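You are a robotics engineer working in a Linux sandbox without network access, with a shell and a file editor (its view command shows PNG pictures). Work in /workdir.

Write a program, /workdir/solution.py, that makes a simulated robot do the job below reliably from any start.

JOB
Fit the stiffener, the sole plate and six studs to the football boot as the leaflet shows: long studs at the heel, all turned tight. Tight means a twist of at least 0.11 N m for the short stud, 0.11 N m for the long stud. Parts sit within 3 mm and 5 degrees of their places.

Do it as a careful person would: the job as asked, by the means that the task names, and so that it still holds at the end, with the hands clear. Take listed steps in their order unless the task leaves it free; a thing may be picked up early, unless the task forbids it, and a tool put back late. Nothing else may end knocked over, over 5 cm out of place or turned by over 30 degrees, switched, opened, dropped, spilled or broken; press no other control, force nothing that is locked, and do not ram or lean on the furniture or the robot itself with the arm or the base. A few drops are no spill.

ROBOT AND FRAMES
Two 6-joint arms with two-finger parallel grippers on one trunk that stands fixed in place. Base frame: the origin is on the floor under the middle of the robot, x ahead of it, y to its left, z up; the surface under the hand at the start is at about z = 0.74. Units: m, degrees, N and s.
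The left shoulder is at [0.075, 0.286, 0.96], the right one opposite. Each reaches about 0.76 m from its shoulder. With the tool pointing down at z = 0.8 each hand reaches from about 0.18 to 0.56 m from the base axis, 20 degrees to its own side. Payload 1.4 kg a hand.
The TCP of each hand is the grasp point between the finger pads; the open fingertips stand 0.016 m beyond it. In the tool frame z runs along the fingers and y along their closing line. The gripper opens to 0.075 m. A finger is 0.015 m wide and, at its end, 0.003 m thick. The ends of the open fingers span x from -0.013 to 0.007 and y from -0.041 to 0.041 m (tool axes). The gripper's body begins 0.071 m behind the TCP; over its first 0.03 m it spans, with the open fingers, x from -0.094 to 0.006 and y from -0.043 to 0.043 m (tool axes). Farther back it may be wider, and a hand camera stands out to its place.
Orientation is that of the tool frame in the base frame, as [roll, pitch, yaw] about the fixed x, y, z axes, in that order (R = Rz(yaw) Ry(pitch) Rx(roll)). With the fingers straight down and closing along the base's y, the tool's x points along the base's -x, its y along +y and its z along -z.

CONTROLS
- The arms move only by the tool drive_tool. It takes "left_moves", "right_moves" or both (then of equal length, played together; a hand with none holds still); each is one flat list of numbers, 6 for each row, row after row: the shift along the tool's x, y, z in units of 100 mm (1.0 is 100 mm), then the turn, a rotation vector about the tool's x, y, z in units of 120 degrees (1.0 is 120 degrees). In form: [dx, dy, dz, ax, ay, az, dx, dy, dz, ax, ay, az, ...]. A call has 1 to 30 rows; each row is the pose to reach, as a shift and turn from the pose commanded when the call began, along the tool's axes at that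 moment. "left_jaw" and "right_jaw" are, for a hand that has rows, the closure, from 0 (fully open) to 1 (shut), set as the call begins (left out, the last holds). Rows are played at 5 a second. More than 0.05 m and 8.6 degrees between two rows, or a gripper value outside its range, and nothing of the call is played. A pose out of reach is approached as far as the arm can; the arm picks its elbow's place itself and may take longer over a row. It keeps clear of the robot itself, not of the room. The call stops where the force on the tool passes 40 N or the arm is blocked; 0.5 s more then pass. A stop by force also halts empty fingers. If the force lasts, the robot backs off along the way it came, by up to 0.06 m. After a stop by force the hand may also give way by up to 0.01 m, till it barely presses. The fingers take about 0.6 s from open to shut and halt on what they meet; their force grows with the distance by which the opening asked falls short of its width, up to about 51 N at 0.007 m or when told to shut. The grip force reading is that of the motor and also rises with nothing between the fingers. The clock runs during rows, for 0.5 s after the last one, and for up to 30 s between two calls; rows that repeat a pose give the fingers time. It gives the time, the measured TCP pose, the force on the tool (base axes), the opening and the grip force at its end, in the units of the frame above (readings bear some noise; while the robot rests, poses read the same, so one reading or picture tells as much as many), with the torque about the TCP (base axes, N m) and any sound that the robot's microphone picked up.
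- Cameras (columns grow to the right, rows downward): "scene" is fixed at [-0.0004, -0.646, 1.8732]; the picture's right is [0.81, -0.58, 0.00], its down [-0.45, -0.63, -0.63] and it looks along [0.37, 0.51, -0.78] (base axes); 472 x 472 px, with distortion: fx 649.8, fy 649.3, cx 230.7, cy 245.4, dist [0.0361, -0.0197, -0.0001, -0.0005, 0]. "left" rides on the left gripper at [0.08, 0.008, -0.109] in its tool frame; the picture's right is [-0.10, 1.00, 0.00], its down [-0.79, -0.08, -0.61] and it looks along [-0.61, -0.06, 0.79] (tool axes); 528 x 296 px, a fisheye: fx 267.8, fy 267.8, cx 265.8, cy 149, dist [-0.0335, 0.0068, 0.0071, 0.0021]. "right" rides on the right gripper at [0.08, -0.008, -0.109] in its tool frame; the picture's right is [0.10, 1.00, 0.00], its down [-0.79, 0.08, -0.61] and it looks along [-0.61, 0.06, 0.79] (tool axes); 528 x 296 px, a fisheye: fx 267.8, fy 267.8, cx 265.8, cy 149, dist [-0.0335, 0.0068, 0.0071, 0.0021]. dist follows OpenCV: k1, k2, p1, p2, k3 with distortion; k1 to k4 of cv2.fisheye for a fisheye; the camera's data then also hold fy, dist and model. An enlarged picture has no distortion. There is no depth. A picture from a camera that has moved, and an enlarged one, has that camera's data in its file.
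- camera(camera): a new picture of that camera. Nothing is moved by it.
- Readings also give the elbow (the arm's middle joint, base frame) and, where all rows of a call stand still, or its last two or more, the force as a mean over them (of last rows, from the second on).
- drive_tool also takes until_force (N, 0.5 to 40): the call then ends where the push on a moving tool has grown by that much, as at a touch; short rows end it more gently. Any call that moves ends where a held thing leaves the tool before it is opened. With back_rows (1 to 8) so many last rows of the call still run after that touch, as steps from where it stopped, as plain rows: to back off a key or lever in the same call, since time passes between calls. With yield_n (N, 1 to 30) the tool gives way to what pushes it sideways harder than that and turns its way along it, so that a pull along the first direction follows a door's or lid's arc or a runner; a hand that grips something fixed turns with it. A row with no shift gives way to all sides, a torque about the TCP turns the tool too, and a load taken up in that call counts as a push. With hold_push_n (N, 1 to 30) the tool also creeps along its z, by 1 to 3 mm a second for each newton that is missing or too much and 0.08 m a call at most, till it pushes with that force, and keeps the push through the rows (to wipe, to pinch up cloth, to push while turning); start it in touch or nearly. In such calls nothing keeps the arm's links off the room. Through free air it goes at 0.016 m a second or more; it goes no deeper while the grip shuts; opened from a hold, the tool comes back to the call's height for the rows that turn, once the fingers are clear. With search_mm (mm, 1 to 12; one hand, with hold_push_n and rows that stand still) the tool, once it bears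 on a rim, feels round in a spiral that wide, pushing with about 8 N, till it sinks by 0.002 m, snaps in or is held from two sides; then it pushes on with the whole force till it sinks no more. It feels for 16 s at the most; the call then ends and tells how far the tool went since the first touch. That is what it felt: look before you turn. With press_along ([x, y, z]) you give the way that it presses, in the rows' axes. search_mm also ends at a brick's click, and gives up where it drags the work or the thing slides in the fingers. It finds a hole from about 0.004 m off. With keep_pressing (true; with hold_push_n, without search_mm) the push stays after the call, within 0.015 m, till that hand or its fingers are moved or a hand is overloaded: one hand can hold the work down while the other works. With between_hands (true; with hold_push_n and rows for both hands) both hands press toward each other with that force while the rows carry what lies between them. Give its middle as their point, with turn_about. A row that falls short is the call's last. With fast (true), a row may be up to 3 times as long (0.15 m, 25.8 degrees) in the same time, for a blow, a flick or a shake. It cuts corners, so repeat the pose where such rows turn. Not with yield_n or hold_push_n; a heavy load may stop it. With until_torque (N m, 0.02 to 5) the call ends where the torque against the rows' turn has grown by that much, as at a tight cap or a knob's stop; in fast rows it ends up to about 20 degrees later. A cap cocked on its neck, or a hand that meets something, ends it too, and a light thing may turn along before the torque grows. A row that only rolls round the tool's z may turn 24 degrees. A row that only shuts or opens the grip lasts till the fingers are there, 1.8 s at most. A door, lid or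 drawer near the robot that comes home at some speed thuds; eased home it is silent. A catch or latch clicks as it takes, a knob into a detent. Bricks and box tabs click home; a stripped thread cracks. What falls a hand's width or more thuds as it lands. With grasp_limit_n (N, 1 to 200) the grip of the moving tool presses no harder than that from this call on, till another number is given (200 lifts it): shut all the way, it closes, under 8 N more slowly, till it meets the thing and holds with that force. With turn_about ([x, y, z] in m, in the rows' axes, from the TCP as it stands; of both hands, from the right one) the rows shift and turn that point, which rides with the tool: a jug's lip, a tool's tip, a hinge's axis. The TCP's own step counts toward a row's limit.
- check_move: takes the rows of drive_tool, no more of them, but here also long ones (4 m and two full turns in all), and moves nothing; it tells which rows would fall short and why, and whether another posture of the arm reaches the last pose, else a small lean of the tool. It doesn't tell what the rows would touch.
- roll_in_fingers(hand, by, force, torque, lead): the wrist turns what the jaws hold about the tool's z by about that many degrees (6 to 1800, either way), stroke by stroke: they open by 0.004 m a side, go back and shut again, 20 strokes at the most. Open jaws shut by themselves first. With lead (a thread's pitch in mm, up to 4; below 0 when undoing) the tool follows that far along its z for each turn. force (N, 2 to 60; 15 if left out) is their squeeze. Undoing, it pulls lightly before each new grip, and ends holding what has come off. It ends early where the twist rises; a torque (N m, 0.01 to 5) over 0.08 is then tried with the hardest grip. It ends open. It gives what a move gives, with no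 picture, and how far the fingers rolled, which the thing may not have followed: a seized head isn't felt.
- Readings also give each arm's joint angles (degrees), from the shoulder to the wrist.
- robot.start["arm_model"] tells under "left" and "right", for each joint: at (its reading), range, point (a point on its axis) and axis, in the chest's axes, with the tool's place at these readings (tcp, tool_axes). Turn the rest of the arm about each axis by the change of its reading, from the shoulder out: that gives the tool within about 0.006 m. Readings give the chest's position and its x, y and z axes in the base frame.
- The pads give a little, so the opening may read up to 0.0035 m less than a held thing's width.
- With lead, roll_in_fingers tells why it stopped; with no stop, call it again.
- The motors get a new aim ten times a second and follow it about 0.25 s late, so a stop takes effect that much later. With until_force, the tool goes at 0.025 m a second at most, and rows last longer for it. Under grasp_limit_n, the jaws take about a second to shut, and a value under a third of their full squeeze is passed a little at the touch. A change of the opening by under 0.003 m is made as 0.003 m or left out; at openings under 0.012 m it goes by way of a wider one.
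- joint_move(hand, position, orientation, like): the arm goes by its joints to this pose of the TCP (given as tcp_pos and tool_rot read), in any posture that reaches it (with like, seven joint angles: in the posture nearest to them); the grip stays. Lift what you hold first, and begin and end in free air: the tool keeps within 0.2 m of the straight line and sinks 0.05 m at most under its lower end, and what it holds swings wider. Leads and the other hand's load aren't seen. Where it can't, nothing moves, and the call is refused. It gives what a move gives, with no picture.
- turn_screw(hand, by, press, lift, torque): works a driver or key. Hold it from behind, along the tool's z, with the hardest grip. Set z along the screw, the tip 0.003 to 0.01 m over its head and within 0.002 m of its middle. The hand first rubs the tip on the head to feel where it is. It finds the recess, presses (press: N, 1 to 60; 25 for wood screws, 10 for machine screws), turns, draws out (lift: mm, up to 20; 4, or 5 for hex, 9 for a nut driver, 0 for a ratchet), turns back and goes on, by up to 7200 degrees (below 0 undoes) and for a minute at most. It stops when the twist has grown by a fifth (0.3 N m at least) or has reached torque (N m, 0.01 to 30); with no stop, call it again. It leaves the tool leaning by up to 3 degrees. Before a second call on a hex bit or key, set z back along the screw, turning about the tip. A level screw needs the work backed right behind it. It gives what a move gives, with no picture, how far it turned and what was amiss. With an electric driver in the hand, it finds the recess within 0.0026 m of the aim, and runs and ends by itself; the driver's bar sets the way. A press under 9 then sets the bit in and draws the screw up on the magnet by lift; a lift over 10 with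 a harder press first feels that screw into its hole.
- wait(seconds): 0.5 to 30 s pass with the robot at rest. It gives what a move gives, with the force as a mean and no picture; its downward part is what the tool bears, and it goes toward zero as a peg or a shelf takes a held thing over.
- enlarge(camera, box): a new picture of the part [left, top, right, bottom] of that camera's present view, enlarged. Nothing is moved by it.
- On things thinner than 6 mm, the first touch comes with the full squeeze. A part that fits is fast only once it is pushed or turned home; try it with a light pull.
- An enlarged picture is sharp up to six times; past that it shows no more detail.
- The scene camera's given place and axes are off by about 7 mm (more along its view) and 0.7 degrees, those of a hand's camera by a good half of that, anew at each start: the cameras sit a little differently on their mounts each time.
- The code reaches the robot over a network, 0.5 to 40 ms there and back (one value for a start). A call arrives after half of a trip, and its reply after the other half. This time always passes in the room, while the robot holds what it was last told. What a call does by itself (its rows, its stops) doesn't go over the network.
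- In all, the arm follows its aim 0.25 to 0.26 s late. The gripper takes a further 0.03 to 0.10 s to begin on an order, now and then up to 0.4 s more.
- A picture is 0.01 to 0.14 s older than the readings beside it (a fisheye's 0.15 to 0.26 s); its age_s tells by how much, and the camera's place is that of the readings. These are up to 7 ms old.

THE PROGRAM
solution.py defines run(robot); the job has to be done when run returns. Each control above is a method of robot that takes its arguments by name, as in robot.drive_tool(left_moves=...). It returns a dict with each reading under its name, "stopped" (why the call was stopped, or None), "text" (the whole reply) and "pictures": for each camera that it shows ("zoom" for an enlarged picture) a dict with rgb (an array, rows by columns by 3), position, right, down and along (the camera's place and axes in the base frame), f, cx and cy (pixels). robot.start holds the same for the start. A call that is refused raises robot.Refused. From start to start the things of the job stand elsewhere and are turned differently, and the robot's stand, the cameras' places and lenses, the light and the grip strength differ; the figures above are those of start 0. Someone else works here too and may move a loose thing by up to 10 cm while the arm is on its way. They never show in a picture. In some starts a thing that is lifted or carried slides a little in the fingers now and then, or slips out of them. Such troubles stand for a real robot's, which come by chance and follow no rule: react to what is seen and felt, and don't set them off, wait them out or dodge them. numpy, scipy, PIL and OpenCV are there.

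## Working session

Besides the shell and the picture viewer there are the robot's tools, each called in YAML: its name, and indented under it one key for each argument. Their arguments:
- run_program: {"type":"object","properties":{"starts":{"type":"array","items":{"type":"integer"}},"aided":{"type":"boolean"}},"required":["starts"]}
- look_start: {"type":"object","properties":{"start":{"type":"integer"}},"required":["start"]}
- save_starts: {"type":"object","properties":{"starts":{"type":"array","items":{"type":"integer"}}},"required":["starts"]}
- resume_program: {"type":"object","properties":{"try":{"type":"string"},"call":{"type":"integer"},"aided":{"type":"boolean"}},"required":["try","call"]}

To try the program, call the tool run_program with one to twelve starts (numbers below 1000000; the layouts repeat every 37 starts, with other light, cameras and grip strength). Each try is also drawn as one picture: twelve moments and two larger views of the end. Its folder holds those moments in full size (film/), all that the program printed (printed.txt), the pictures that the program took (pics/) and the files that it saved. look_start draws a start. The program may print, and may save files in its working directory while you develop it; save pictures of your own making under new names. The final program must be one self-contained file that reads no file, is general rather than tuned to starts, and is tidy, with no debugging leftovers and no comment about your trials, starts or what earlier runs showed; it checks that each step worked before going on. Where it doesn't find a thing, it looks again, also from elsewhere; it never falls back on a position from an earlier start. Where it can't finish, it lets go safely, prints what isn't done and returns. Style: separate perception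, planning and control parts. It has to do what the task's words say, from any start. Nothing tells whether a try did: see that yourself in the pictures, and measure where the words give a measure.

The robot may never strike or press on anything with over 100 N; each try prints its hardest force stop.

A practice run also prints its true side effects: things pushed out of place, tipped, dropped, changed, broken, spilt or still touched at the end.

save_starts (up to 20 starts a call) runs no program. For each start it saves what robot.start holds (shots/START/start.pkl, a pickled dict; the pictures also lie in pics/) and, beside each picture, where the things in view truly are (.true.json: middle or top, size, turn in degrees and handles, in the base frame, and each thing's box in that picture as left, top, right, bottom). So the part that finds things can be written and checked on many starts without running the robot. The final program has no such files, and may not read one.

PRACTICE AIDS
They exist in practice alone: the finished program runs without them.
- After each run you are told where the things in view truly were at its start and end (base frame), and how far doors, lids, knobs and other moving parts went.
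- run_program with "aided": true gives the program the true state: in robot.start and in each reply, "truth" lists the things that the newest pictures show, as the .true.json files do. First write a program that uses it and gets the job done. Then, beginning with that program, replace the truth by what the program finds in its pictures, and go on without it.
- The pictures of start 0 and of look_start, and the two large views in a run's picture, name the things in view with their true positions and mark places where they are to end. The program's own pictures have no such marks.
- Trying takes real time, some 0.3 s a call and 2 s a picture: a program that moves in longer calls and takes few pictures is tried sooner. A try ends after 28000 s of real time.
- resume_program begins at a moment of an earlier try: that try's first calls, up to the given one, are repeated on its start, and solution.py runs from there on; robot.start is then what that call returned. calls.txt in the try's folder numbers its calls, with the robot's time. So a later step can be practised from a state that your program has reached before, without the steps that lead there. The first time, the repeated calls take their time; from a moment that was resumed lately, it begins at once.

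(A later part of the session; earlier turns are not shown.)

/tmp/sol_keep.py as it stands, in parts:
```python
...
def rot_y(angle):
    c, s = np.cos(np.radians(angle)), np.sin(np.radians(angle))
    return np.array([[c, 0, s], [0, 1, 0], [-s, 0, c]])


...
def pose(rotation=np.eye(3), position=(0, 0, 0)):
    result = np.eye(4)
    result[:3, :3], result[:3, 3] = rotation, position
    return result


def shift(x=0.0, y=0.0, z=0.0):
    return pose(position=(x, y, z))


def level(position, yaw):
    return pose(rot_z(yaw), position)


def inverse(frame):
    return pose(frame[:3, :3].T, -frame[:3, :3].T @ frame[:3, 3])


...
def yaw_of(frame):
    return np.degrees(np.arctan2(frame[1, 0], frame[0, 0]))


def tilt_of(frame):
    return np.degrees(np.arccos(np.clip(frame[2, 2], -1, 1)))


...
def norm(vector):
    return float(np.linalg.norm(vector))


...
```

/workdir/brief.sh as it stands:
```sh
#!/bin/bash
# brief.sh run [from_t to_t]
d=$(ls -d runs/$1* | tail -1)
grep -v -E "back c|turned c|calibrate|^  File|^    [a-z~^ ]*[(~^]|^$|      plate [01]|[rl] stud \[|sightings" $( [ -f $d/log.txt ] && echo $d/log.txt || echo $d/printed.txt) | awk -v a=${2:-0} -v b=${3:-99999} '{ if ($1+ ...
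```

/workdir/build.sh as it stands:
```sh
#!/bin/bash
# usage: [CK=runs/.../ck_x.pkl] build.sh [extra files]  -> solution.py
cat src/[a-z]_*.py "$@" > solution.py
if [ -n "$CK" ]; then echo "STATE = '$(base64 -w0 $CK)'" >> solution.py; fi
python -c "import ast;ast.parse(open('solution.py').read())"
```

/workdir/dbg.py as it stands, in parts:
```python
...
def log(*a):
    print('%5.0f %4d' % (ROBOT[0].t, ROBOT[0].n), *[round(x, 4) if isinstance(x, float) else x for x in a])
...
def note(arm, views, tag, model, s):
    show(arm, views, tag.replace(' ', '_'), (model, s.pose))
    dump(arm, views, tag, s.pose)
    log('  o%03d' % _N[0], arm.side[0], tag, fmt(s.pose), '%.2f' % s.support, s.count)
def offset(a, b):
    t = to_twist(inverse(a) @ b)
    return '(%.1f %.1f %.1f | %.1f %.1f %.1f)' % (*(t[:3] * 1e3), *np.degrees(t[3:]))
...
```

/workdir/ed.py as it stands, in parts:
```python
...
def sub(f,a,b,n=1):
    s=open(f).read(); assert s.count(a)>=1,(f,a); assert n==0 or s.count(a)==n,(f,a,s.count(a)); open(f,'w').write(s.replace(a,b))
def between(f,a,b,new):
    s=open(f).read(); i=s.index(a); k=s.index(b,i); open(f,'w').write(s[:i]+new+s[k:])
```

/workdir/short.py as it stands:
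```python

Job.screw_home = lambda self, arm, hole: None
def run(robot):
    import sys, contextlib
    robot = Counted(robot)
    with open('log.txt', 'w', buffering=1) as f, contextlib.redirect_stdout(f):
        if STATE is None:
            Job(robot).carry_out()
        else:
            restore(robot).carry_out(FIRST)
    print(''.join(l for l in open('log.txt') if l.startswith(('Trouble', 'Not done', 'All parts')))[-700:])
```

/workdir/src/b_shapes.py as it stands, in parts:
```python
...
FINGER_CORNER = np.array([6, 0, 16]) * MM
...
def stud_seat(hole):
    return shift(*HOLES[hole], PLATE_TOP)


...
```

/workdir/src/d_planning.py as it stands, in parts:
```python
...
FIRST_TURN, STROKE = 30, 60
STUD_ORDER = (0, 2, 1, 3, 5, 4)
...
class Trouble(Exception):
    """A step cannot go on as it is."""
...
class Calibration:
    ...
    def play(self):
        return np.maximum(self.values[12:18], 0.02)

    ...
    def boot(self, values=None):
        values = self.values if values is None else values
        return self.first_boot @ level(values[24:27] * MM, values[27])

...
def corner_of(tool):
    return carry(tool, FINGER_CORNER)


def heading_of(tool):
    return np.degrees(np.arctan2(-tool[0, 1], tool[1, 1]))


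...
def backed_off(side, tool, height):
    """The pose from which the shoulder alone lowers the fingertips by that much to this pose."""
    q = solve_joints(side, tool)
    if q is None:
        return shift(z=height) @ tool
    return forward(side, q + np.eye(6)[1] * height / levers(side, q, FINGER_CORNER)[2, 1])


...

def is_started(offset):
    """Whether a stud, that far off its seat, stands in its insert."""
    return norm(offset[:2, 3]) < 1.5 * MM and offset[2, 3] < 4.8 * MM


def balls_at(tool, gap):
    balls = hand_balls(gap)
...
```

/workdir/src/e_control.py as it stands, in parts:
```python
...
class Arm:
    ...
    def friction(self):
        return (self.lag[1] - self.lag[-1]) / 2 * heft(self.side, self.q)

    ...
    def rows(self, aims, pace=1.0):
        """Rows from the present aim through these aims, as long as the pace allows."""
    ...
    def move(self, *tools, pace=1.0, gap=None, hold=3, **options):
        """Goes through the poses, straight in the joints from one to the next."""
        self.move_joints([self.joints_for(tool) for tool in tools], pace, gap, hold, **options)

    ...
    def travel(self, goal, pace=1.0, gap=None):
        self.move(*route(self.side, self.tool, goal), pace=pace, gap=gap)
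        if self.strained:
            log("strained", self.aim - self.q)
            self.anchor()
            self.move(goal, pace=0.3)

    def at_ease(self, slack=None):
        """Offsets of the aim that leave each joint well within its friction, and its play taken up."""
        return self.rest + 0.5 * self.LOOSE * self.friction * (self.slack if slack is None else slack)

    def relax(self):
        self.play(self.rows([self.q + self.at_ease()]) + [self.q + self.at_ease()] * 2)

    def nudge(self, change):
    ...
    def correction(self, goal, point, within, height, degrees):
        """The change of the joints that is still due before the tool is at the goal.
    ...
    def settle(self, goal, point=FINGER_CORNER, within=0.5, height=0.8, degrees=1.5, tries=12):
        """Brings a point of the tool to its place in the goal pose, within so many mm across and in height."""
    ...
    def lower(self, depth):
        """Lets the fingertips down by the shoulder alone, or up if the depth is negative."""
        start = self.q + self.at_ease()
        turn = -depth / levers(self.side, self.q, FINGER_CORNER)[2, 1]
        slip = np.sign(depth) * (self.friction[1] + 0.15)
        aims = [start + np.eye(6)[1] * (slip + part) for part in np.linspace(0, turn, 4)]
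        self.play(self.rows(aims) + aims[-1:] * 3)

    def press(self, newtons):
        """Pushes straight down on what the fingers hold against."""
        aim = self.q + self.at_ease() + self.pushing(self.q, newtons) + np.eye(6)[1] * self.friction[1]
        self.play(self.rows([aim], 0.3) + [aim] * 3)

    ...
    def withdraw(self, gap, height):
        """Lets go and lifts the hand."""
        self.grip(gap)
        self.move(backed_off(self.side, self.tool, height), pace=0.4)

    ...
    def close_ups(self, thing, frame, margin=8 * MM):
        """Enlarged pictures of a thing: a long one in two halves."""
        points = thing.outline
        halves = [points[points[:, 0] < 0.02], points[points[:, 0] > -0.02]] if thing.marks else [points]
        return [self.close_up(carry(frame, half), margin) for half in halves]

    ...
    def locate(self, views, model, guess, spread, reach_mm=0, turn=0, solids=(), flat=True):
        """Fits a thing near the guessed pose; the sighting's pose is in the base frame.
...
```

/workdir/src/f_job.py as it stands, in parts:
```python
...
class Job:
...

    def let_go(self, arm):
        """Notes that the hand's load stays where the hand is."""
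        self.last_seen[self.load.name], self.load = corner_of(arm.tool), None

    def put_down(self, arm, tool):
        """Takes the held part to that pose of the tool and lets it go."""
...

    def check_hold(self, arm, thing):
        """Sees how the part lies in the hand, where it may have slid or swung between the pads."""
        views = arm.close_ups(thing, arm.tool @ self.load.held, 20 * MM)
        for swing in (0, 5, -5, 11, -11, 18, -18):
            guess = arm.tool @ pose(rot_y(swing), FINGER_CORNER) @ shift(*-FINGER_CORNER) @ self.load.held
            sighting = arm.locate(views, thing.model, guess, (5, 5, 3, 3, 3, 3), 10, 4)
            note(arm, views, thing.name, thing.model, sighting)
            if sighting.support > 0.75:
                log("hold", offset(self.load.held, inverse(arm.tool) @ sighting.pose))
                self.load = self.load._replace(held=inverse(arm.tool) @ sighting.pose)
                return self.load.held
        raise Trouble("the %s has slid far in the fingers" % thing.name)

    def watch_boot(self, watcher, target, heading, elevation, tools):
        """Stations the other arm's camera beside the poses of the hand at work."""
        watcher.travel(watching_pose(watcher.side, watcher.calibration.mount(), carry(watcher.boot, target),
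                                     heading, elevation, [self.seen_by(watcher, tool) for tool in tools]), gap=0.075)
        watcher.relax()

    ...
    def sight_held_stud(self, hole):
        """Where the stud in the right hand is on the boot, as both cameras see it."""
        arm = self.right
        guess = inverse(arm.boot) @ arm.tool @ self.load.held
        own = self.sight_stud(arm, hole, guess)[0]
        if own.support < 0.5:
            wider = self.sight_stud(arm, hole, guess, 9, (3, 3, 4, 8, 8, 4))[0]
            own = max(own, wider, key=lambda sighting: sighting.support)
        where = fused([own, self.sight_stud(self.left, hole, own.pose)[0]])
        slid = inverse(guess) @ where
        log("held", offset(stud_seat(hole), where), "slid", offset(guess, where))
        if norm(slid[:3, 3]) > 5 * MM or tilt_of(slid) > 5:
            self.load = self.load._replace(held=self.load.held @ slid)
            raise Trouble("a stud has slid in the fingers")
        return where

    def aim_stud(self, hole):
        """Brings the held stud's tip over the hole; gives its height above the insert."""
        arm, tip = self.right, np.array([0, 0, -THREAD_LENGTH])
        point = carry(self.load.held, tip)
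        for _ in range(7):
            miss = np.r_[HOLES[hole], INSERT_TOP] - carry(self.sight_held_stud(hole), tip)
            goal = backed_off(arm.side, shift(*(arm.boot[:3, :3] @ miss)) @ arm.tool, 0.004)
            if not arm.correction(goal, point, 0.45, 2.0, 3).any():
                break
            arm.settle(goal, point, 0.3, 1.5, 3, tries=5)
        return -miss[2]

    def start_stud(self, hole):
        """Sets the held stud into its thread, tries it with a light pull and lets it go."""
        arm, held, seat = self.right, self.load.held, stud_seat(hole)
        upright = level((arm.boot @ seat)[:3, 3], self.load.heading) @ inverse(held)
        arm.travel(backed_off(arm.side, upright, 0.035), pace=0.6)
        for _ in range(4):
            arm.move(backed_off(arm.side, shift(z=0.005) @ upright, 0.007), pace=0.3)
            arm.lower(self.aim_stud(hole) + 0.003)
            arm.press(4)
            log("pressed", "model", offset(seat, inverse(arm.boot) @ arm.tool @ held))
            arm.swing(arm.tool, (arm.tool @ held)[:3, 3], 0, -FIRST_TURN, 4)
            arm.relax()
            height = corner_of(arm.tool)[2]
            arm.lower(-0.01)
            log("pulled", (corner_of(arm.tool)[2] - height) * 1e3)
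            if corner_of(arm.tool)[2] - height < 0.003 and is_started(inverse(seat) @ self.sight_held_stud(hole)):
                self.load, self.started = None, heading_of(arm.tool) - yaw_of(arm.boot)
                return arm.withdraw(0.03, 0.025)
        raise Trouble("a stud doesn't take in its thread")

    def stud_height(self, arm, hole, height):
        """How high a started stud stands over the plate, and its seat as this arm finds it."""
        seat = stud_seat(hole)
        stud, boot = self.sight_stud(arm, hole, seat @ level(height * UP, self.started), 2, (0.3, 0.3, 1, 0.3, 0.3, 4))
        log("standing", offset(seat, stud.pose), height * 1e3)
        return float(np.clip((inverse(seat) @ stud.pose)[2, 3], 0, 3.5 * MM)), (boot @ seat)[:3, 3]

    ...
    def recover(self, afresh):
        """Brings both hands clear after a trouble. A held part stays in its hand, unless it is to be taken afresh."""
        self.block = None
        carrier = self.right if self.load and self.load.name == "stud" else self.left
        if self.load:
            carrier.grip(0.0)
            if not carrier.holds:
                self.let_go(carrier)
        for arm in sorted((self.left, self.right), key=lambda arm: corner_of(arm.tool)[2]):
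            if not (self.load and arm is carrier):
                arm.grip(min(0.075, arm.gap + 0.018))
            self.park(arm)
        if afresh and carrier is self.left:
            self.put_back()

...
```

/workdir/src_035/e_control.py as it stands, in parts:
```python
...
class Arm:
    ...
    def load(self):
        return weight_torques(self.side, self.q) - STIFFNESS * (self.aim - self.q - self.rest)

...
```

resume_program:
  try: "039_start32"
  call: 167

```text
start 32: the program ran to its end; ended at 188 s after 1 calls; force stops 0; side effects: boot plate is still touched; picture: runs/041_start32/film.png
truly, at the start (base frame, m): stiffener middle [0.583, 0.3, 0.746], turned -107.0 degrees; sole plate middle [0.389, 0.283, 0.746], turned -112.0 degrees; short stud middle [0.378, -0.204, 0.763], turned -51.0 degrees; short stud middle [0.441, -0.282, 0.763], turned -51.0 degrees; short stud middle [0.417, -0.173, 0.763], turned -51.0 degrees; short stud middle [0.448, -0.212, 0.763], turned -51.0 degrees; long stud middle [0.41, -0.243, 0.765], turned -51.0 degrees; long stud middle [0.48, -0.25, 0.765], turned -51.0 degrees; stud block middle [0.429, -0.227, 0.749], turned -51.0 degrees
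truly, at the end (base frame, m): stiffener middle [0.53, 0.031, 0.869], turned 91.0 degrees; sole plate middle [0.531, 0.0, 0.871], turned -90.0 degrees; short stud middle [0.378, -0.204, 0.763], turned -51.0 degrees; short stud middle [0.441, -0.282, 0.763], turned -51.0 degrees; short stud middle [0.417, -0.173, 0.763], turned -51.0 degrees; short stud middle [0.448, -0.212, 0.763], turned -51.0 degrees; long stud middle [0.41, -0.243, 0.765], turned -51.0 degrees; long stud middle [0.48, -0.25, 0.765], turned -51.0 degrees; stud block middle [0.429, -0.227, 0.749], turned -51.0 degrees; leaflet middle [0.864, -0.084, 0.873], turned -89.0 degrees
None
t: 188.0
left_tcp_pos: [0.5056, 0.0283, 0.8901]
left_tool_rot: [-179.5, 31.4, 179.1]
left_force: [-3.6, 2.6, 2.8]
left_mean force: [-4.49, 2.81, 3.26]
left_moment: [-0.02, -0.04, -0.02]
left_finger_gap: 0.0589
left_grip_force: 0.4
left_joint angles: [34.2, 41.8, 0.0, 70.2, 40.7, 106.2, 29.2]
left_elbow: [0.2219, 0.1901, 1.1569]
right_tcp_pos: [0.4705, -0.1078, 0.9926]
right_tool_rot: [177.9, 36.7, -119.0]
right_force: [-1.0, 0.9, -1.3]
right_mean force: [-0.59, 0.4, -0.53]
right_moment: [-0.02, 0.03, -0.04]
right_finger_gap: 0.075
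right_grip_force: 0.1
right_joint angles: [19.1, 22.5, 0.0, 78.1, 51.8, 64.8, -36.3]
right_elbow: [0.1741, -0.26, 1.204]
left joints allow a turn about the tool's
```

```bash
cd /workdir && cat > solution.py <<'E'
def run(robot):
    r = robot.start
    print(r.get('stopped')); print([l for l in r['text'].split('\n') if 'reach' in l or 'stop' in l or 'left_force' in l or 'sound' in l])
E
```

```text
(no output)
```

resume_program:
  try: "039_start32"
  call: 168

```text
start 32: the program ran to its end; ended at 188 s after 0 calls; force stops 1, the hardest at 71 N; side effects: none; picture: runs/042_start32/film.png
truly, at the start (base frame, m): stiffener middle [0.583, 0.3, 0.746], turned -107.0 degrees; sole plate middle [0.389, 0.283, 0.746], turned -112.0 degrees; short stud middle [0.378, -0.204, 0.763], turned -51.0 degrees; short stud middle [0.441, -0.282, 0.763], turned -51.0 degrees; short stud middle [0.417, -0.173, 0.763], turned -51.0 degrees; short stud middle [0.448, -0.212, 0.763], turned -51.0 degrees; long stud middle [0.41, -0.243, 0.765], turned -51.0 degrees; long stud middle [0.48, -0.25, 0.765], turned -51.0 degrees; stud block middle [0.429, -0.227, 0.749], turned -51.0 degrees
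truly, at the end (base frame, m): stiffener middle [0.53, 0.031, 0.869], turned 90.0 degrees; sole plate middle [0.531, 0.0, 0.871], turned -90.0 degrees; short stud middle [0.378, -0.204, 0.763], turned -51.0 degrees; short stud middle [0.441, -0.282, 0.763], turned -51.0 degrees; short stud middle [0.417, -0.173, 0.763], turned -51.0 degrees; short stud middle [0.448, -0.212, 0.763], turned -51.0 degrees; long stud middle [0.41, -0.243, 0.765], turned -51.0 degrees; long stud middle [0.48, -0.25, 0.765], turned -51.0 degrees; stud block middle [0.429, -0.227, 0.749], turned -51.0 degrees; leaflet middle [0.864, -0.084, 0.873], turned -89.0 degrees
stopped in row 2 (left hand): the force on the tool passed its limit at 71 N (the readings are from after the stop); the commanded pose is now the measured one
['left_force: [-0.1, 0.5, 0.5]', 'stops so far: 1, the hardest at 71 N', 'stopped in row 2 (left hand): the force on the tool passed its limit at 71 N (the readings are from after the stop); the commanded pose is now the measured one']
```

```bash
cd /workdir && grep -n "CHECKPOINT step\|Trouble" runs/039_start18/log.txt | cut -c1-200; ./brief.sh 039_start18 140 400 | head -60
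```

```text
28:CHECKPOINT step1 79
60:CHECKPOINT step2 134
73:Trouble: the sole plate has slid far in the fingers.
81:    raise Trouble("the %s has slid far in the fingers" % thing.name)
108:CHECKPOINT step3 210
153:CHECKPOINT step4 266
191:CHECKPOINT step5 315
246:CHECKPOINT step6 391
294:CHECKPOINT step7 450
413:CHECKPOINT step8 617
492:Trouble: the right arm was stopped (stopped in row 2 (right hand): the force on the tool passed its limit at 40 N (the readings are from after the stop); the commanded pose is now the measured one
522:CHECKPOINT step9 751
  140  119   o057 r stiffener [515.29  31.55 868.1 ] yaw -90.4 tilt 1.2 0.94 94
  140  120   o058 l stiffener [544.59  35.17 866.77] yaw -89.2 tilt 1.7 0.98 99
  140  122   o060 l boot [543.7    1.62 863.64] yaw -89.3 tilt 0.2 0.91 252
  140  122 lay (0.1 1.3 4.9 | 1.0 -0.3 0.0)
  143  124 pressed
  143  125   o061 r stiffener [515.96  32.15 862.46] yaw -89.4 tilt 0.9 1.00 101
  143  126   o062 l stiffener [543.7   35.08 863.07] yaw -89.7 tilt 1.2 0.98 100
  143  128   o064 l boot [543.24   1.13 864.05] yaw -89.3 tilt 0.3 0.90 214
  143  128 lay (0.2 0.7 0.5 | -0.3 0.3 -0.1)
  147  131   o065 r stiffener [516.29  32.26 862.24] yaw -89.3 tilt 0.8 1.00 116
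  147  132   o066 l stiffener [543.16  32.75 861.66] yaw -89.3 tilt 0.5 0.98 119
  147  134   o068 l boot [542.91   1.39 863.72] yaw -89.4 tilt 0.2 0.97 270
  147  134 let go (0.2 0.6 0.2 | -0.5 0.1 0.1)
CHECKPOINT step2 134
  151  138   o070 l spot sole plate [472.53 283.77 738.08] yaw -114.3 tilt 0.4 0.98 298
  155  141   o072 l sole plate [475.31 282.6  738.76] yaw -114.4 tilt 0.2 1.00 314
  164  148   o074 l sole plate [475.44 283.76 738.05] yaw -114.3 tilt 0.2 0.95 220
  173  156   o076 l sole plate [475.19 283.5  738.44] yaw -114.3 tilt 0.1 0.85 200
  175  157 gap 0.039
  177  160   o078 l sole plate [472.43 284.09 775.25] yaw -114.3 tilt 1.1 0.70 197
  177  160   o080 l sole plate [476.29 268.46 772.9 ] yaw -110.9 tilt 5.5 0.16 46
  177  160   o082 l sole plate [484.56 283.65 778.13] yaw -111.7 tilt 7.1 0.16 43
  177  160   o084 l sole plate [464.78 281.06 771.78] yaw -119.2 tilt 12.4 0.09 24
  177  160   o086 l sole plate [475.98 279.54 780.17] yaw -115.5 tilt 10.1 0.18 48
  177  160   o088 l sole plate [461.99 296.28 772.83] yaw -120.4 tilt 18.8 0.13 36
  177  160   o090 l sole plate [472.37 293.56 781.28] yaw -114.0 tilt 17.6 0.15 43
Trouble: the sole plate has slid far in the fingers.
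    self.lay(PLATE, np.eye(4), 14 * MM, 55, 0.4)
    arm, held = self.left, self.check_hold(self.left, thing)
    raise Trouble("the %s has slid far in the fingers" % thing.name)
  177  160 snapshot o091 0.039 0.075
  188  169   o093 l sole plate [352.91 349.92 982.06] yaw -74.8 tilt 24.8 0.93 260
  188  169 hold (-0.7 0.0 -0.0 | -0.0 -0.0 -0.2)
  194  173   o095 r boot [515.86   0.29 864.24] yaw -89.9 tilt 0.2 0.99 253
  199  176   o097 l sole plate [544.47   2.29 893.49] yaw -89.5 tilt 2.4 0.86 239
  199  176 hold (0.0 0.0 -0.1 | -0.1 0.0 -0.0)
  211  184   o099 r sole plate [514.58  -0.71 876.1 ] yaw -89.6 tilt 2.0 0.99 223
  211  184 lay (1.0 -1.3 11.9 | 2.0 -0.9 0.3)
  223  191   o101 r sole plate [516.21  -1.09 877.34] yaw -90.1 tilt 1.2 0.97 226
  223  191 lay (1.4 0.3 13.1 | 1.3 -0.5 -0.2)
  234  198   o103 r sole plate [516.89  -1.39 878.46] yaw -90.0 tilt 0.7 0.99 226
  234  198 lay (1.7 1.0 14.2 | 0.8 -0.2 -0.1)
  238  202   o105 r sole plate [518.01  -1.12 878.64] yaw -90.0 tilt 0.8 1.00 228
  238  202 lay (1.4 2.1 14.4 | 1.0 -0.3 -0.1)
  242  204 pressed
  242  206   o107 r sole plate [516.52  -0.67 864.73] yaw -89.8 tilt 0.3 1.00 219
  242  206 lay (1.0 0.7 0.5 | -0.1 0.2 0.1)
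  245  210   o109 r sole plate [516.65  -0.58 864.29] yaw -89.9 tilt 0.2 0.96 285
  245  210 let go (0.9 0.8 0.1 | -0.0 0.0 -0.0)
CHECKPOINT step3 210
  253  215   o110 r spot stud block [ 463.84 -309.58  739.56] yaw 124.0 tilt 0.7 0.97 129
  253  216 stock {0: True, 1: False, 2: False, 3: True, 4: False, 5: False}
  256  219   o112 r stud block [ 462.67 -309.22  739.75] yaw 123.8 tilt 0.7 0.90 617
  256  220   o113 r hex [ 413.51 -281.55  758.16] yaw 153.8 tilt 0.7 0.00 0
  256  220 transfer 5 40 -26.2162 39 hex 30.0
  261  223   o115 r stud block [ 463.7  -309.74  739.56] yaw 123.8 tilt 0.5 0.96 525
  261  223 approach (2.1 1.4 6.5 | 0.0 0.0 0.1) 40.8331
  267  230   o117 r stud block [ 463.13 -309.26  738.94] yaw 123.8 tilt 0.7 0.96 503
  267  230 approach (0.2 0.1 0.0 | 0.0 0.0 0.2) 40.0953
  270  231 gap 0.0132
```

```bash
cd /workdir && ./brief.sh 039_start18 400 1020 | grep -v "stud block\| r hex\|approach\|stock\|CHECKPOINT st" | cut -c1-110 | head -120
```

```text
  416  339 gap 0.0132
CHECKPOINT held1 340
  426  344 held (1.1 1.2 10.9 | -0.1 -1.6 130.8) slid (-0.3 0.5 0.5 | -0.6 0.2 0.4)
  438  351 held (-2.0 -0.8 6.3 | -0.2 -1.2 130.3) slid (-0.4 0.5 0.2 | -0.9 0.0 -0.5)
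  446  358 held (-1.4 1.3 8.6 | -0.2 -1.5 130.3) slid (0.3 0.9 0.3 | -1.0 0.3 -0.4)
  456  365 held (0.5 -1.0 7.0 | -0.5 -1.0 130.4) slid (-0.5 0.5 0.0 | -1.0 0.2 -0.2)
  463  372 held (-0.8 2.0 8.8 | -0.0 -1.5 130.7) slid (-0.0 0.4 -0.1 | -0.9 0.4 0.1)
  464  375 held (0.0 -0.0 7.6 | -0.2 -1.1 130.6) slid (-0.5 0.7 -0.0 | -0.8 0.2 -0.0)
  470  381 held (-0.5 1.4 8.4 | -0.3 -1.4 130.2) slid (0.2 0.3 0.1 | -1.0 0.4 -0.4)
  475  384 pressed model (-0.2 -0.3 3.2 | 0.1 0.2 130.7)
  480  387 pulled 0.5305
  480  389 held (-0.8 -0.7 3.1 | 0.5 -0.8 100.3) slid (-0.6 0.1 -0.6 | -1.0 -0.7 -0.0)
  490  397 transfer 2 40 -28.6099 47 hex 27.5
  502  406 gap 0.0135
CHECKPOINT held3 407
  512  412 held (1.3 0.8 11.3 | 0.2 -1.3 136.5) slid (-0.4 0.5 -0.2 | -0.4 0.1 -0.0)
  523  419 held (-0.8 0.8 8.2 | 0.1 -1.1 136.6) slid (-0.4 0.4 -0.3 | -0.4 0.2 -0.1)
  534  426 held (-1.1 0.8 8.3 | -0.1 -1.1 135.9) slid (0.0 0.5 -0.0 | -0.4 0.3 -0.8)
  538  430 held (-0.5 -0.1 7.6 | -0.3 -0.9 136.9) slid (-0.3 1.0 -0.2 | -0.3 0.3 0.3)
  544  435 held (0.1 0.8 7.9 | -0.1 -0.9 136.3) slid (-0.6 0.4 -0.4 | -0.3 0.3 -0.3)
  552  441 held (-0.3 0.5 7.9 | -0.1 -1.0 136.3) slid (-0.6 0.5 -0.3 | -0.3 0.3 -0.4)
  556  443 pressed model (-1.0 -0.4 3.5 | 0.2 0.1 136.7)
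  561  446 pulled 0.9784
  561  448 held (-0.8 -0.7 3.1 | 0.4 -0.6 106.4) slid (-0.7 -0.4 -1.1 | -0.8 -0.6 -0.1)
  572  456 transfer 3 45 -28.5314 55 hex 27.5
  582  466 gap 0.0135
CHECKPOINT held5 467
  593  471 held (-2.1 -0.1 11.9 | -0.1 -2.2 145.5) slid (-0.9 0.6 0.2 | -1.1 0.2 0.7)
  602  478 held (-0.9 0.1 11.4 | 0.6 -1.2 144.1) slid (-1.4 1.1 -0.7 | -1.1 -0.0 -0.2)
  609  483 held (-0.3 0.7 8.3 | 0.8 -1.2 143.9) slid (-0.9 0.8 0.1 | -1.1 -0.5 -0.3)
  613  485 pressed model (-2.2 0.7 3.7 | 0.4 1.0 144.4)
  618  488 pulled 0.4615
  618  490 held (-1.1 -1.8 1.9 | -1.6 -0.8 117.7) slid (-2.6 0.2 -2.1 | -2.1 0.8 3.1)
  622  494 held (-1.5 -1.6 1.9 | -1.7 -1.0 143.4) slid (-0.8 1.5 -2.1 | -1.7 1.3 0.0)
  633  501 held (-1.5 -1.6 2.0 | -0.7 -1.0 144.4) slid (-0.8 1.4 -1.8 | -1.8 1.9 1.5)
  644  508 held (-1.4 -1.6 2.0 | -1.3 -1.1 145.8) slid (-0.9 1.9 -1.6 | -2.0 2.4 2.9)
  658  517 held (-0.7 -0.7 4.1 | 2.0 0.8 144.7) slid (-0.3 0.9 0.1 | -0.6 1.3 -0.2)
  674  526 held (5.2 6.5 12.3 | 4.1 -0.9 144.7) slid (0.8 -1.2 -1.0 | -1.0 -0.1 0.4)
  687  533 held (-0.4 -0.3 7.6 | 3.0 -0.6 145.3) slid (1.5 -0.3 -0.7 | -0.7 -0.4 0.6)
  699  540 held (0.1 0.4 7.3 | 2.5 -1.2 144.6) slid (1.0 -0.5 -1.1 | -0.7 -0.2 0.3)
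  702  542 pressed model (-0.5 -1.4 4.4 | 2.5 0.2 144.2)
  708  545 pulled 0.0714
  708  547 held (-1.9 -2.4 2.3 | -0.1 -0.7 117.2) slid (-0.5 1.4 -2.6 | -1.3 1.8 2.5)
  712  550 held (-0.7 -0.8 3.4 | 0.3 -0.3 142.2) slid (1.4 0.3 -1.1 | -0.9 -0.3 -1.5)
  722  557 held (-0.7 -0.8 3.3 | 0.3 -0.1 142.4) slid (1.5 0.8 -1.3 | -0.8 0.5 -1.3)
  736  567 held (-0.8 -0.8 3.4 | 0.7 0.0 142.8) slid (1.5 0.9 -1.2 | -0.8 1.2 -0.8)
  753  579 held (2.2 5.7 25.0 | 4.4 -1.4 145.6) slid (1.1 0.6 -1.1 | -0.8 1.2 0.9)
  766  587 held (-0.5 -0.4 3.6 | 1.5 -0.1 144.7) slid (1.9 -0.3 -1.1 | -0.7 2.3 -0.6)
  779  595 held (-1.1 0.9 8.6 | 1.5 -1.4 144.6) slid (1.6 -0.5 -1.4 | -0.9 2.3 -0.3)
  791  602 held (0.2 1.2 7.9 | 1.0 -1.7 144.6) slid (1.6 -0.7 -1.4 | -0.8 2.3 -0.1)
  805  609 pressed model (0.3 -1.8 4.6 | 4.4 -0.9 144.2)
  810  612 pulled 0.6085
  810  614 held (-0.8 -0.4 3.4 | 0.7 -0.6 114.9) slid (1.4 -0.8 -2.0 | -0.9 2.6 0.7)
  824  623 transfer 0 40 -25.8731 58 hex 30.0
  842  637 gap 0.0132
CHECKPOINT held4 638
  853  642 held (-0.3 -0.1 12.7 | 0.1 -0.9 148.1) slid (-0.3 0.6 -0.8 | -0.6 0.5 0.4)
  862  649 held (-2.9 2.5 17.7 | 2.6 -1.0 146.4) slid (0.1 0.7 -0.6 | -0.6 -0.2 -0.6)
  873  656 held (1.0 -0.7 14.9 | 0.9 -0.9 148.1) slid (-0.3 0.2 -1.5 | -1.6 0.5 0.8)
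  881  663 held (0.0 -0.2 8.6 | 0.8 0.5 147.5) slid (-0.4 0.0 -1.3 | -1.0 0.2 0.2)
  882  666 held (-0.6 0.5 9.1 | 1.0 0.5 147.5) slid (-0.4 -0.0 -1.3 | -0.9 0.2 0.2)
  886  668 pressed model (-2.2 -0.7 4.9 | 1.1 1.6 147.8)
  891  671 pulled 0.5344
  891  673 held (-1.0 -1.4 1.8 | -2.9 -0.9 119.4) slid (-1.2 0.3 -3.2 | -2.8 2.0 1.4)
  895  676 held (-0.7 -0.4 3.4 | 0.2 -0.0 146.9) slid (0.0 0.2 -1.5 | -0.6 0.4 -0.0)
  905  683 held (-0.8 -0.4 3.4 | 0.3 -0.1 146.2) slid (0.3 0.4 -1.3 | -0.9 0.4 -0.7)
  915  690 held (-0.8 -0.4 3.4 | 0.4 0.1 146.5) slid (0.3 0.6 -1.5 | -0.8 0.8 -0.5)
  925  697 held (-0.8 -0.4 3.4 | 1.0 0.1 146.4) slid (0.1 0.4 -1.3 | -0.8 1.3 -0.7)
  935  704 held (-0.8 -0.4 3.4 | 1.3 0.1 146.8) slid (0.1 0.3 -1.7 | -0.8 2.2 -0.8)
  946  711 held (-0.5 1.6 13.1 | 3.1 0.4 149.3) slid (-0.1 0.4 -1.6 | -0.6 2.6 0.5)
  959  718 held (1.2 -0.6 4.8 | 1.4 1.7 150.4) slid (-0.7 0.7 -1.8 | -0.6 3.3 0.6)
Trouble: the right arm was stopped (stopped in row 2 (right hand): the force on the tool passed its limit at 4
    self.play(rows + [after] * 2)
    _play(self, aims, gap, **options)
    raise Stopped("the %s arm was stopped (%s)" % (self.side, cause))
  961  721 snapshot o276 0.075 0.0138
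CHECKPOINT held4 730
  985  734 held (-2.9 0.1 11.2 | -2.8 -0.2 149.8) slid (0.5 0.7 -2.0 | -0.5 2.4 1.9)
  998  741 held (-0.5 0.4 7.3 | -3.6 0.4 148.9) slid (0.3 0.3 -2.1 | -0.5 2.5 1.1)
 1001  743 pressed model (-0.7 -0.3 5.6 | -0.4 0.6 148.0)
 1006  746 pulled 0.2983
 1006  748 held (-0.8 -0.5 3.3 | -0.4 0.2 117.8) slid (0.7 -1.1 -2.2 | -0.9 -0.6 -0.1)
All parts are fitted and tight.
```

```bash
cd /workdir && for d in runs/039_*; do echo "$d: $(grep pulled $d/log.txt | awk '{printf "%.1f ", $4}')"; done; for s in 17 19 22 33 29; do echo == $s; n=$(grep -n -m1 "doesn't see" runs/039_start$s/log.txt | cut -d: -f1); sed -n "$((n-5)),$((n+16))p" runs/039_start$s/log.txt | grep -v "^  File\|^    [a-z~^ ]*[(~^]\|^$" | cut -c1-130 | head -12; done
```

```text
runs/039_start17: 0.6 0.7 0.5 0.7 0.7 1.0 
runs/039_start18: 0.7 0.5 0.5 1.0 0.5 0.1 0.6 0.5 0.3 
runs/039_start19: 0.5 0.3 0.3 1.0 0.6 0.8 
runs/039_start22: 0.2 0.1 0.1 -0.2 -0.1 0.2 -0.2 -0.1 
runs/039_start24: 0.7 10.3 11.1 10.8 7.3 10.4 12.9 12.9 12.8 
runs/039_start26: 0.6 0.5 0.3 1.0 0.6 0.8 
runs/039_start27: 0.8 0.5 0.5 0.6 0.6 0.4 
runs/039_start28: 0.6 0.4 0.5 0.5 0.5 0.7 
runs/039_start29: 1.2 0.9 0.7 0.6 0.9 8.5 0.3 
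runs/039_start32: 0.5 0.3 0.5 0.7 0.7 0.8 
runs/039_start33: 0.3 0.3 0.2 0.6 0.2 0.1 0.3 
runs/039_start6: 0.5 0.7 0.4 0.4 0.4 0.8 
== 17
  181  156 let go (0.3 0.4 0.3 | -1.1 0.1 0.4)
CHECKPOINT step2 156
  186  160   o072 l spot sole plate [468.6  304.27 739.62] yaw -102.3 tilt 0.4 0.99 294
  190  163   o074 l sole plate [460.27 292.92 740.27] yaw -104.7 tilt 0.3 0.04 13
  190  165   o076 l sole plate [459.48 303.86 740.54] yaw -107.2 tilt 0.4 0.08 32
Trouble: the left camera doesn't see the sole plate where it should be.
    self.take(arm, PLATE, part, grasp)
    part = self.sight(arm, thing, part, LYING, 14, 4).pose
    raise Trouble("the %s camera doesn't see the %s where it should be" % (arm.side, thing.name))
  190  165 snapshot o077 0.0581 0.0749
  203  176   o079 l spot sole plate [473.36 405.26 739.46] yaw -102.3 tilt 0.6 0.99 304
  207  179   o081 l sole plate [473.18 403.01 736.62] yaw -102.4 tilt 0.8 1.00 328
== 19
  165  144 let go (0.5 -0.0 0.4 | -1.2 0.3 0.7)
CHECKPOINT step2 144
  170  148   o074 l spot sole plate [435.24 326.56 738.33] yaw -109.7 tilt 0.3 0.99 302
  174  151   o076 l sole plate [428.27 320.12 738.62] yaw -111.8 tilt 0.3 0.02 7
  174  153   o078 l sole plate [402.77 315.06 737.49] yaw -113.7 tilt 0.3 0.14 57
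Trouble: the left camera doesn't see the sole plate where it should be.
    self.take(arm, PLATE, part, grasp)
    part = self.sight(arm, thing, part, LYING, 14, 4).pose
    raise Trouble("the %s camera doesn't see the %s where it should be" % (arm.side, thing.name))
  174  153 snapshot o079 0.058 0.075
  187  164   o081 l spot sole plate [347.79 336.8  738.73] yaw -110.7 tilt 0.5 0.98 259
  191  167   o083 l sole plate [349.5  336.87 737.85] yaw -110.6 tilt 0.5 1.00 346
== 22
  134  123 let go (-0.3 0.2 0.2 | -1.2 0.2 0.4)
CHECKPOINT step2 123
  139  127   o066 l spot sole plate [474.25 314.86 743.05] yaw -80.5 tilt 0.3 1.00 301
  143  130   o068 l sole plate [482.74 315.01 741.86] yaw -77.8 tilt 0.4 0.21 69
  143  132   o070 l sole plate [481.19 316.08 742.74] yaw -79.0 tilt 0.3 0.16 65
Trouble: the left camera doesn't see the sole plate where it should be.
    self.take(arm, PLATE, part, grasp)
    part = self.sight(arm, thing, part, LYING, 14, 4).pose
    raise Trouble("the %s camera doesn't see the %s where it should be" % (arm.side, thing.name))
  143  132 snapshot o071 0.058 0.0752
  155  143   o073 l spot sole plate [475.49 368.77 742.5 ] yaw -79.5 tilt 0.4 0.99 300
  158  146   o075 l sole plate [475.08 367.52 741.81] yaw -79.7 tilt 0.6 0.99 324
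== 33
  145  132 let go (0.0 -0.4 0.4 | -2.2 0.2 0.0)
CHECKPOINT step2 132
  150  136   o070 l spot sole plate [386.77 293.77 739.52] yaw -80.4 tilt 0.1 1.00 307
  153  139   o072 l sole plate [405.81 284.82 738.68] yaw -78.8 tilt 0.3 0.11 33
  153  141   o074 l sole plate [361.19 277.23 738.34] yaw -80.0 tilt 0.2 0.21 82
Trouble: the left camera doesn't see the sole plate where it should be.
    self.take(arm, PLATE, part, grasp)
    part = self.sight(arm, thing, part, LYING, 14, 4).pose
    raise Trouble("the %s camera doesn't see the %s where it should be" % (arm.side, thing.name))
  153  141 snapshot o075 0.0581 0.0749
  166  152   o077 l spot sole plate [369.65 224.22 739.12] yaw -80.7 tilt 0.3 1.00 340
  170  155   o079 l sole plate [371.6  222.84 738.08] yaw -80.7 tilt 0.4 0.99 320
== 29
   74   76 calibration [  0.25   0.1    0.18   3.16  -0.99   0.89   0.09   0.04   0.03   0.28   0.64   0.46   0.12   0.01   0.01  
CHECKPOINT step1 77
   81   80   o045 l spot stiffener [636.31 283.44 735.82] yaw 55.9 tilt 0.8 1.00 113
   85   82   o046 l stiffener [647.35 273.54 735.59] yaw 59.8 tilt 0.7 0.00 0
   85   83   o047 l stiffener [644.88 268.92 734.81] yaw 59.9 tilt 0.8 0.05 6
Trouble: the left camera doesn't see the stiffener where it should be.
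    self.take(arm, STIFFENER, part, grasp)
    part = self.sight(arm, thing, part, LYING, 14, 4).pose
    raise Trouble("the %s camera doesn't see the %s where it should be" % (arm.side, thing.name))
   85   83 snapshot o048 0.037 0.075
   96   93   o049 l spot stiffener [631.47 199.2  737.19] yaw 59.8 tilt 0.5 1.00 76
  100   95   o050 l stiffener [632.15 199.62 737.22] yaw 59.7 tilt 0.8 1.00 115
```

```bash
cd /workdir && for d in runs/039_*; do echo "$d: $(grep -B1 'CHECKPOINT step' $d/log.txt | grep -v 'CHECK\|--' | awk '{printf "%s ", $1}') held/stud $(grep -c ' held (' $d/log.txt)"; done;  ./brief.sh 039_start29 200 900 | grep -v "stud block\| r hex\|approach\|stock\|CHECKPOINT st\|transfer\|gap" | cut -c1-100 | head -70
```

```text
runs/039_start17: 73 181 265  held/stud 28
runs/039_start18: 72 147 245  held/stud 62
runs/039_start19: 73 165 233  held/stud 25
runs/039_start22: 70 134 219  held/stud 44
runs/039_start24: 72 143 190  held/stud 64
runs/039_start26: 72 158 303  held/stud 23
runs/039_start27: 73 157 206  held/stud 25
runs/039_start28: 74 142 196  held/stud 26
runs/039_start29: 74 205 310  held/stud 40
runs/039_start32: 73 141 192  held/stud 27
runs/039_start33: 73 145 226  held/stud 30
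runs/039_start6: 72 139 220  held/stud 31
  202  165 pressed
  202  166   o065 r stiffener [518.11  29.33 862.6 ] yaw -89.9 tilt 1.2 1.00 97
  202  167   o066 l stiffener [523.25  20.43 861.71] yaw -90.0 tilt 0.8 0.99 96
  202  169   o068 l boot [522.89 -12.45 863.07] yaw -90.2 tilt 0.5 0.77 190
  202  169 lay (0.3 0.2 0.6 | -0.4 0.3 0.3)
  205  172   o069 r stiffener [519.67  29.77 861.23] yaw -89.6 tilt 1.2 0.98 113
  205  173   o070 l stiffener [523.58  19.57 861.89] yaw -90.0 tilt 0.0 0.95 116
  205  175   o072 l boot [523.17 -12.57 863.51] yaw -90.3 tilt 0.4 0.94 257
  205  175 let go (0.5 0.3 0.2 | -1.0 0.1 0.4)
  210  179   o074 l spot sole plate [466.93 276.54 738.  ] yaw -87.2 tilt 0.5 1.00 300
  214  182   o076 l sole plate [466.41 277.   737.8 ] yaw -87.0 tilt 0.6 0.95 295
  225  190   o078 l sole plate [466.   276.96 737.47] yaw -87.2 tilt 0.6 0.92 214
  229  194   o080 l sole plate [461.35 277.72 772.78] yaw -87.0 tilt 1.7 0.87 244
  229  194 hold (0.6 0.1 0.2 | -0.1 -0.0 -0.1)
  233  198   o082 r boot [518.09  -1.19 863.13] yaw -90.3 tilt 0.4 1.00 233
  239  201   o084 l sole plate [523.95 -10.11 898.94] yaw -90.0 tilt 2.8 0.88 250
  239  201 hold (0.0 0.1 -0.1 | -0.0 0.0 0.1)
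  253  209   o086 r sole plate [516.76  -0.42 875.18] yaw -89.9 tilt 0.4 0.99 222
  253  209 lay (-0.7 -1.4 12.0 | 0.8 0.2 0.4)
  262  216   o088 r sole plate [519.4   -1.75 877.5 ] yaw -90.5 tilt 0.3 0.99 221
  262  216 lay (0.6 1.2 14.4 | 0.5 0.4 -0.2)
  272  223   o090 r sole plate [520.4   -3.47 878.13] yaw -90.2 tilt 1.7 1.00 228
  272  223 lay (2.3 2.2 15.0 | 1.3 -1.3 0.1)
  283  230   o092 r sole plate [520.32  -1.44 877.59] yaw -90.0 tilt 1.4 0.99 229
  283  230 lay (0.3 2.1 14.5 | 1.0 -1.2 0.3)
  293  237   o094 r sole plate [518.1   -0.75 874.27] yaw -90.5 tilt 0.9 0.99 225
  293  237 lay (-0.4 -0.1 11.1 | 0.7 -0.7 -0.2)
  303  244   o096 r sole plate [520.42  -3.52 880.71] yaw -90.2 tilt 1.4 1.00 230
  303  244 lay (2.3 2.2 17.6 | 1.2 -1.1 0.1)
  306  246 pressed
  306  248   o098 r sole plate [518.01  -1.76 863.3 ] yaw -90.2 tilt 0.4 1.00 221
  306  248 lay (0.6 -0.1 0.2 | 0.0 0.1 0.2)
  310  252   o100 r sole plate [518.04  -1.49 863.22] yaw -90.2 tilt 0.3 1.00 313
  310  252 let go (0.3 -0.1 0.1 | 0.1 0.1 0.2)
CHECKPOINT held0 282
  358  286 held (1.5 3.5 13.1 | 1.0 -0.5 127.5) slid (0.2 -0.4 1.6 | 0.2 -0.1 -1.4)
  368  293 held (-1.6 3.6 23.6 | 1.8 -2.6 128.5) slid (0.5 -0.3 1.5 | -1.0 -0.3 -0.6)
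  372  298 held (-0.5 0.6 8.8 | 0.8 -0.8 128.8) slid (0.4 -0.1 1.0 | -0.5 -0.7 -0.3)
  376  300 pressed model (-0.6 -0.8 1.9 | -0.2 0.7 129.2)
  381  303 pulled 1.165
  381  305 held (-0.2 -0.3 3.0 | -0.1 -0.2 99.3) slid (0.3 -0.6 -0.1 | -0.5 -0.8 -0.0)
CHECKPOINT held2 326
  416  330 held (3.9 1.5 11.4 | 0.7 -1.5 132.8) slid (-0.5 -0.7 1.1 | -0.5 -0.1 -1.1)
  424  337 held (-1.5 2.3 10.0 | 5.0 -0.7 133.7) slid (0.2 -0.7 0.8 | 1.4 -2.7 -0.5)
  429  341 held (-0.6 0.5 8.9 | 4.7 -0.2 134.1) slid (0.3 -0.3 0.8 | 1.6 -2.8 -0.1)
  434  345 held (-0.6 0.5 8.9 | 4.9 -0.3 134.3) slid (0.5 0.2 0.7 | 1.6 -2.9 0.2)
  443  352 held (0.8 0.1 8.4 | 4.7 -1.1 134.8) slid (0.5 -0.4 0.9 | 0.9 -3.3 0.7)
  448  357 held (0.6 0.5 8.6 | 4.8 -0.6 134.3) slid (0.2 -0.6 0.8 | 1.3 -3.1 0.3)
  450  360 held (-0.2 0.7 8.9 | 4.7 -0.7 134.3) slid (0.4 -0.5 0.8 | 1.3 -2.9 0.1)
  454  362 pressed model (-0.9 -0.3 2.6 | 0.4 -0.2 134.2)
  459  365 pulled 0.9106
  459  367 held (-0.1 -0.1 3.0 | 0.3 -0.8 103.7) slid (0.2 -0.4 -0.7 | -0.4 -0.6 -0.7)
CHECKPOINT held1 396
  500  400 held (0.6 2.6 12.5 | 0.5 -1.1 130.3) slid (-0.5 -1.0 0.9 | -0.3 0.0 -1.1)
  509  407 held (-0.5 0.8 11.5 | 0.1 -1.0 130.4) slid (-0.6 0.1 0.5 | -0.6 0.2 -1.1)
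  514  412 held (-0.6 0.9 8.7 | -0.2 -0.7 130.7) slid (-0.6 0.1 0.6 | -0.5 0.3 -0.8)
  517  414 pressed model (-0.4 0.6 2.7 | -0.1 0.4 131.3)
  522  417 pulled 0.6804
  522  419 held (-0.3 -0.3 3.1 | 0.4 -0.7 100.1) slid (-0.6 -0.2 -0.2 | -0.6 -1.2 -1.2)
CHECKPOINT held3 436
  549  440 held (0.2 3.7 14.5 | -0.5 2.2 136.1) slid (0.4 -0.4 0.5 | 1.6 2.0 -1.0)
  558  447 held (-0.0 -0.1 4.8 | 0.2 -0.5 135.7) slid (1.1 -0.1 0.1 | -0.8 -0.8 -1.5)
  568  454 held (-0.8 0.7 10.1 | 0.3 -1.0 136.7) slid (1.0 -0.3 0.1 | -0.1 -0.6 -0.2)
  572  456 pressed model (-0.5 -1.2 3.1 | -1.0 0.0 137.0)
  577  459 pulled 0.5939
  577  461 held (-0.3 -0.1 3.1 | -0.1 -0.5 105.2) slid (1.1 -0.5 -0.8 | -0.3 -1.0 -1.7)
CHECKPOINT held5 488
  619  492 held (4.1 3.8 10.5 | 0.7 -1.4 144.0) slid (-1.4 -0.8 -0.3 | -0.7 -0.2 -0.8)
  625  497 held (0.3 0.6 7.2 | 0.0 -0.6 143.3) slid (-1.7 -1.2 -0.8 | -0.2 0.1 -1.8)
  636  504 held (-0.7 0.7 7.9 | 0.1 -1.0 143.1) slid (-1.7 -1.0 -0.8 | -0.3 0.1 -2.0)
```

```bash
cd /workdir && cat ed.py && cp -r src src_039 && python - <<'E'
from ed import *
sub(D, '''def is_started(offset):
    """Whether a stud, that far off its seat, stands in its insert."""
    return norm(offset[:2, 3]) < 1.5 * MM and offset[2, 3] < 4.8 * MM


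''', '')
between(J, '    def check_hold(self', '    def watch_boot(', '''    def check_hold(self, arm, thing):
        """Sees how the part lies in the hand, where it may have slid or swung between the pads."""
        views, sightings = arm.close_ups(thing, arm.tool @ self.load.held, 20 * MM), []
        for swing in (0, 5, -5, 11, -11, 18, -18):
            guess = arm.tool @ pose(rot_y(swing), FINGER_CORNER) @ shift(*-FINGER_CORNER) @ self.load.held
            sightings.append(arm.locate(views, thing.model, guess, (5, 5, 3, 3, 3, 3), 10, 4))
            note(arm, views, thing.name, thing.model, sightings[-1])
            if sightings[-1].support > 0.75:
                break
        best = max(sightings, key=lambda sighting: sighting.support)
        if best.support < 0.6:
            raise Trouble("the %s has slid far in the fingers" % thing.name)
        log("hold", offset(self.load.held, inverse(arm.tool) @ best.pose))
        self.load = self.load._replace(held=inverse(arm.tool) @ best.pose)
        return self.load.held

''')
sub(J, '''    def let_go(self, arm):
        """Notes that the hand's load stays where the hand is."""
        self.last_seen[self.load.name], self.load = corner_of(arm.tool), None
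''', '''    def let_go(self, arm):
        """Takes the push off the load, so that the hand won't drop as it opens, and notes where the load stays."""
        arm.relax(lean=0.4)
        self.last_seen[self.load.name], self.load = corner_of(arm.tool), None
''')
sub(C, '''    def relax(self):
        self.play(self.rows([self.q + self.at_ease()]) + [self.q + self.at_ease()] * 2)
''', '''    def relax(self, lean=0.0):
        """Leaves the joints to their friction; the shoulder still leans down with that share of it."""
        aim = self.q + self.at_ease() + np.eye(6)[1] * lean * self.friction[1]
        self.play(self.rows([aim]) + [aim] * 2)
''')
sub(C, '''for part in np.linspace(0, turn, 4)]''', '''for part in np.linspace(0, turn, 2 + int(abs(depth) / 0.004))]''')
sub(J, '''tilt_of(slid) > 5:''', '''tilt_of(slid) > 8:''')
sub(J, '''            goal = backed_off(arm.side, shift(*(arm.boot[:3, :3] @ miss)) @ arm.tool, 0.004)
            if not arm.correction(goal, point, 0.45, 2.0, 3).any():
                break
            arm.settle(goal, point, 0.3, 1.5, 3, tries=5)
''', '''            goal = backed_off(arm.side, shift(*(arm.boot[:3, :3] @ miss)) @ arm.tool, 0.007)
            if not arm.correction(goal, point, 0.5, 5, 3).any():
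                break
            arm.settle(goal, point, 0.3, 4, 3, tries=5)
''')
between(J, '    def start_stud(self', '    def stud_height(', '''    def try_thread(self):
        """Tries the held stud with a light pull, and lets it go if its thread holds it."""
        arm = self.right
        seat = (arm.boot @ stud_seat(STUD_ORDER[len(self.fitted)]))[:3, 3]
        arm.relax()
        before = (arm.tool @ self.load.held)[:3, 3]
        arm.lower(-0.01)
        rise = (arm.tool @ self.load.held)[2, 3] - before[2]
        log("pulled", rise * 1e3, (before - seat) * 1e3)
        if rise > 0.003 or norm(before - seat) > 0.01:
            return False
        self.load, self.started = None, heading_of(arm.tool) - yaw_of(arm.boot)
        arm.withdraw(0.03, 0.025)
        return True

    def start_stud(self, hole):
        """Sets the held stud into its insert and presses and turns it till the thread takes."""
        arm, held, seat = self.right, self.load.held, stud_seat(hole)
        upright = level((arm.boot @ seat)[:3, 3], self.load.heading) @ inverse(held)
        arm.travel(backed_off(arm.side, upright, 0.035), pace=0.6)
        for _ in range(4):
            arm.move(backed_off(arm.side, shift(z=0.005) @ upright, 0.007), pace=0.3)
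            arm.lower(self.aim_stud(hole) + 0.003)
            arm.press(4)
            log("pressed", "model", offset(seat, inverse(arm.boot) @ arm.tool @ held))
            arm.swing(arm.tool, (arm.tool @ held)[:3, 3], 0, -FIRST_TURN, 4)
            if self.try_thread():
                return
        raise Trouble("a stud doesn't take in its thread")

''')
sub(J, '''            if not carrier.holds:
                self.let_go(carrier)
''', '''            if not carrier.holds:
                self.let_go(carrier)
            elif carrier is self.right:
                self.try_thread()
''')
E
./build.sh dbg.py short.py
```

```text
P,D,C,J,S='src/c_perception.py','src/d_planning.py','src/e_control.py','src/f_job.py','src/b_shapes.py'
def sub(f,a,b,n=1):
    s=open(f).read(); assert s.count(a)>=1,(f,a); assert n==0 or s.count(a)==n,(f,a,s.count(a)); open(f,'w').write(s.replace(a,b))
def between(f,a,b,new):
    s=open(f).read(); i=s.index(a); k=s.index(b,i); open(f,'w').write(s[:i]+new+s[k:])
```

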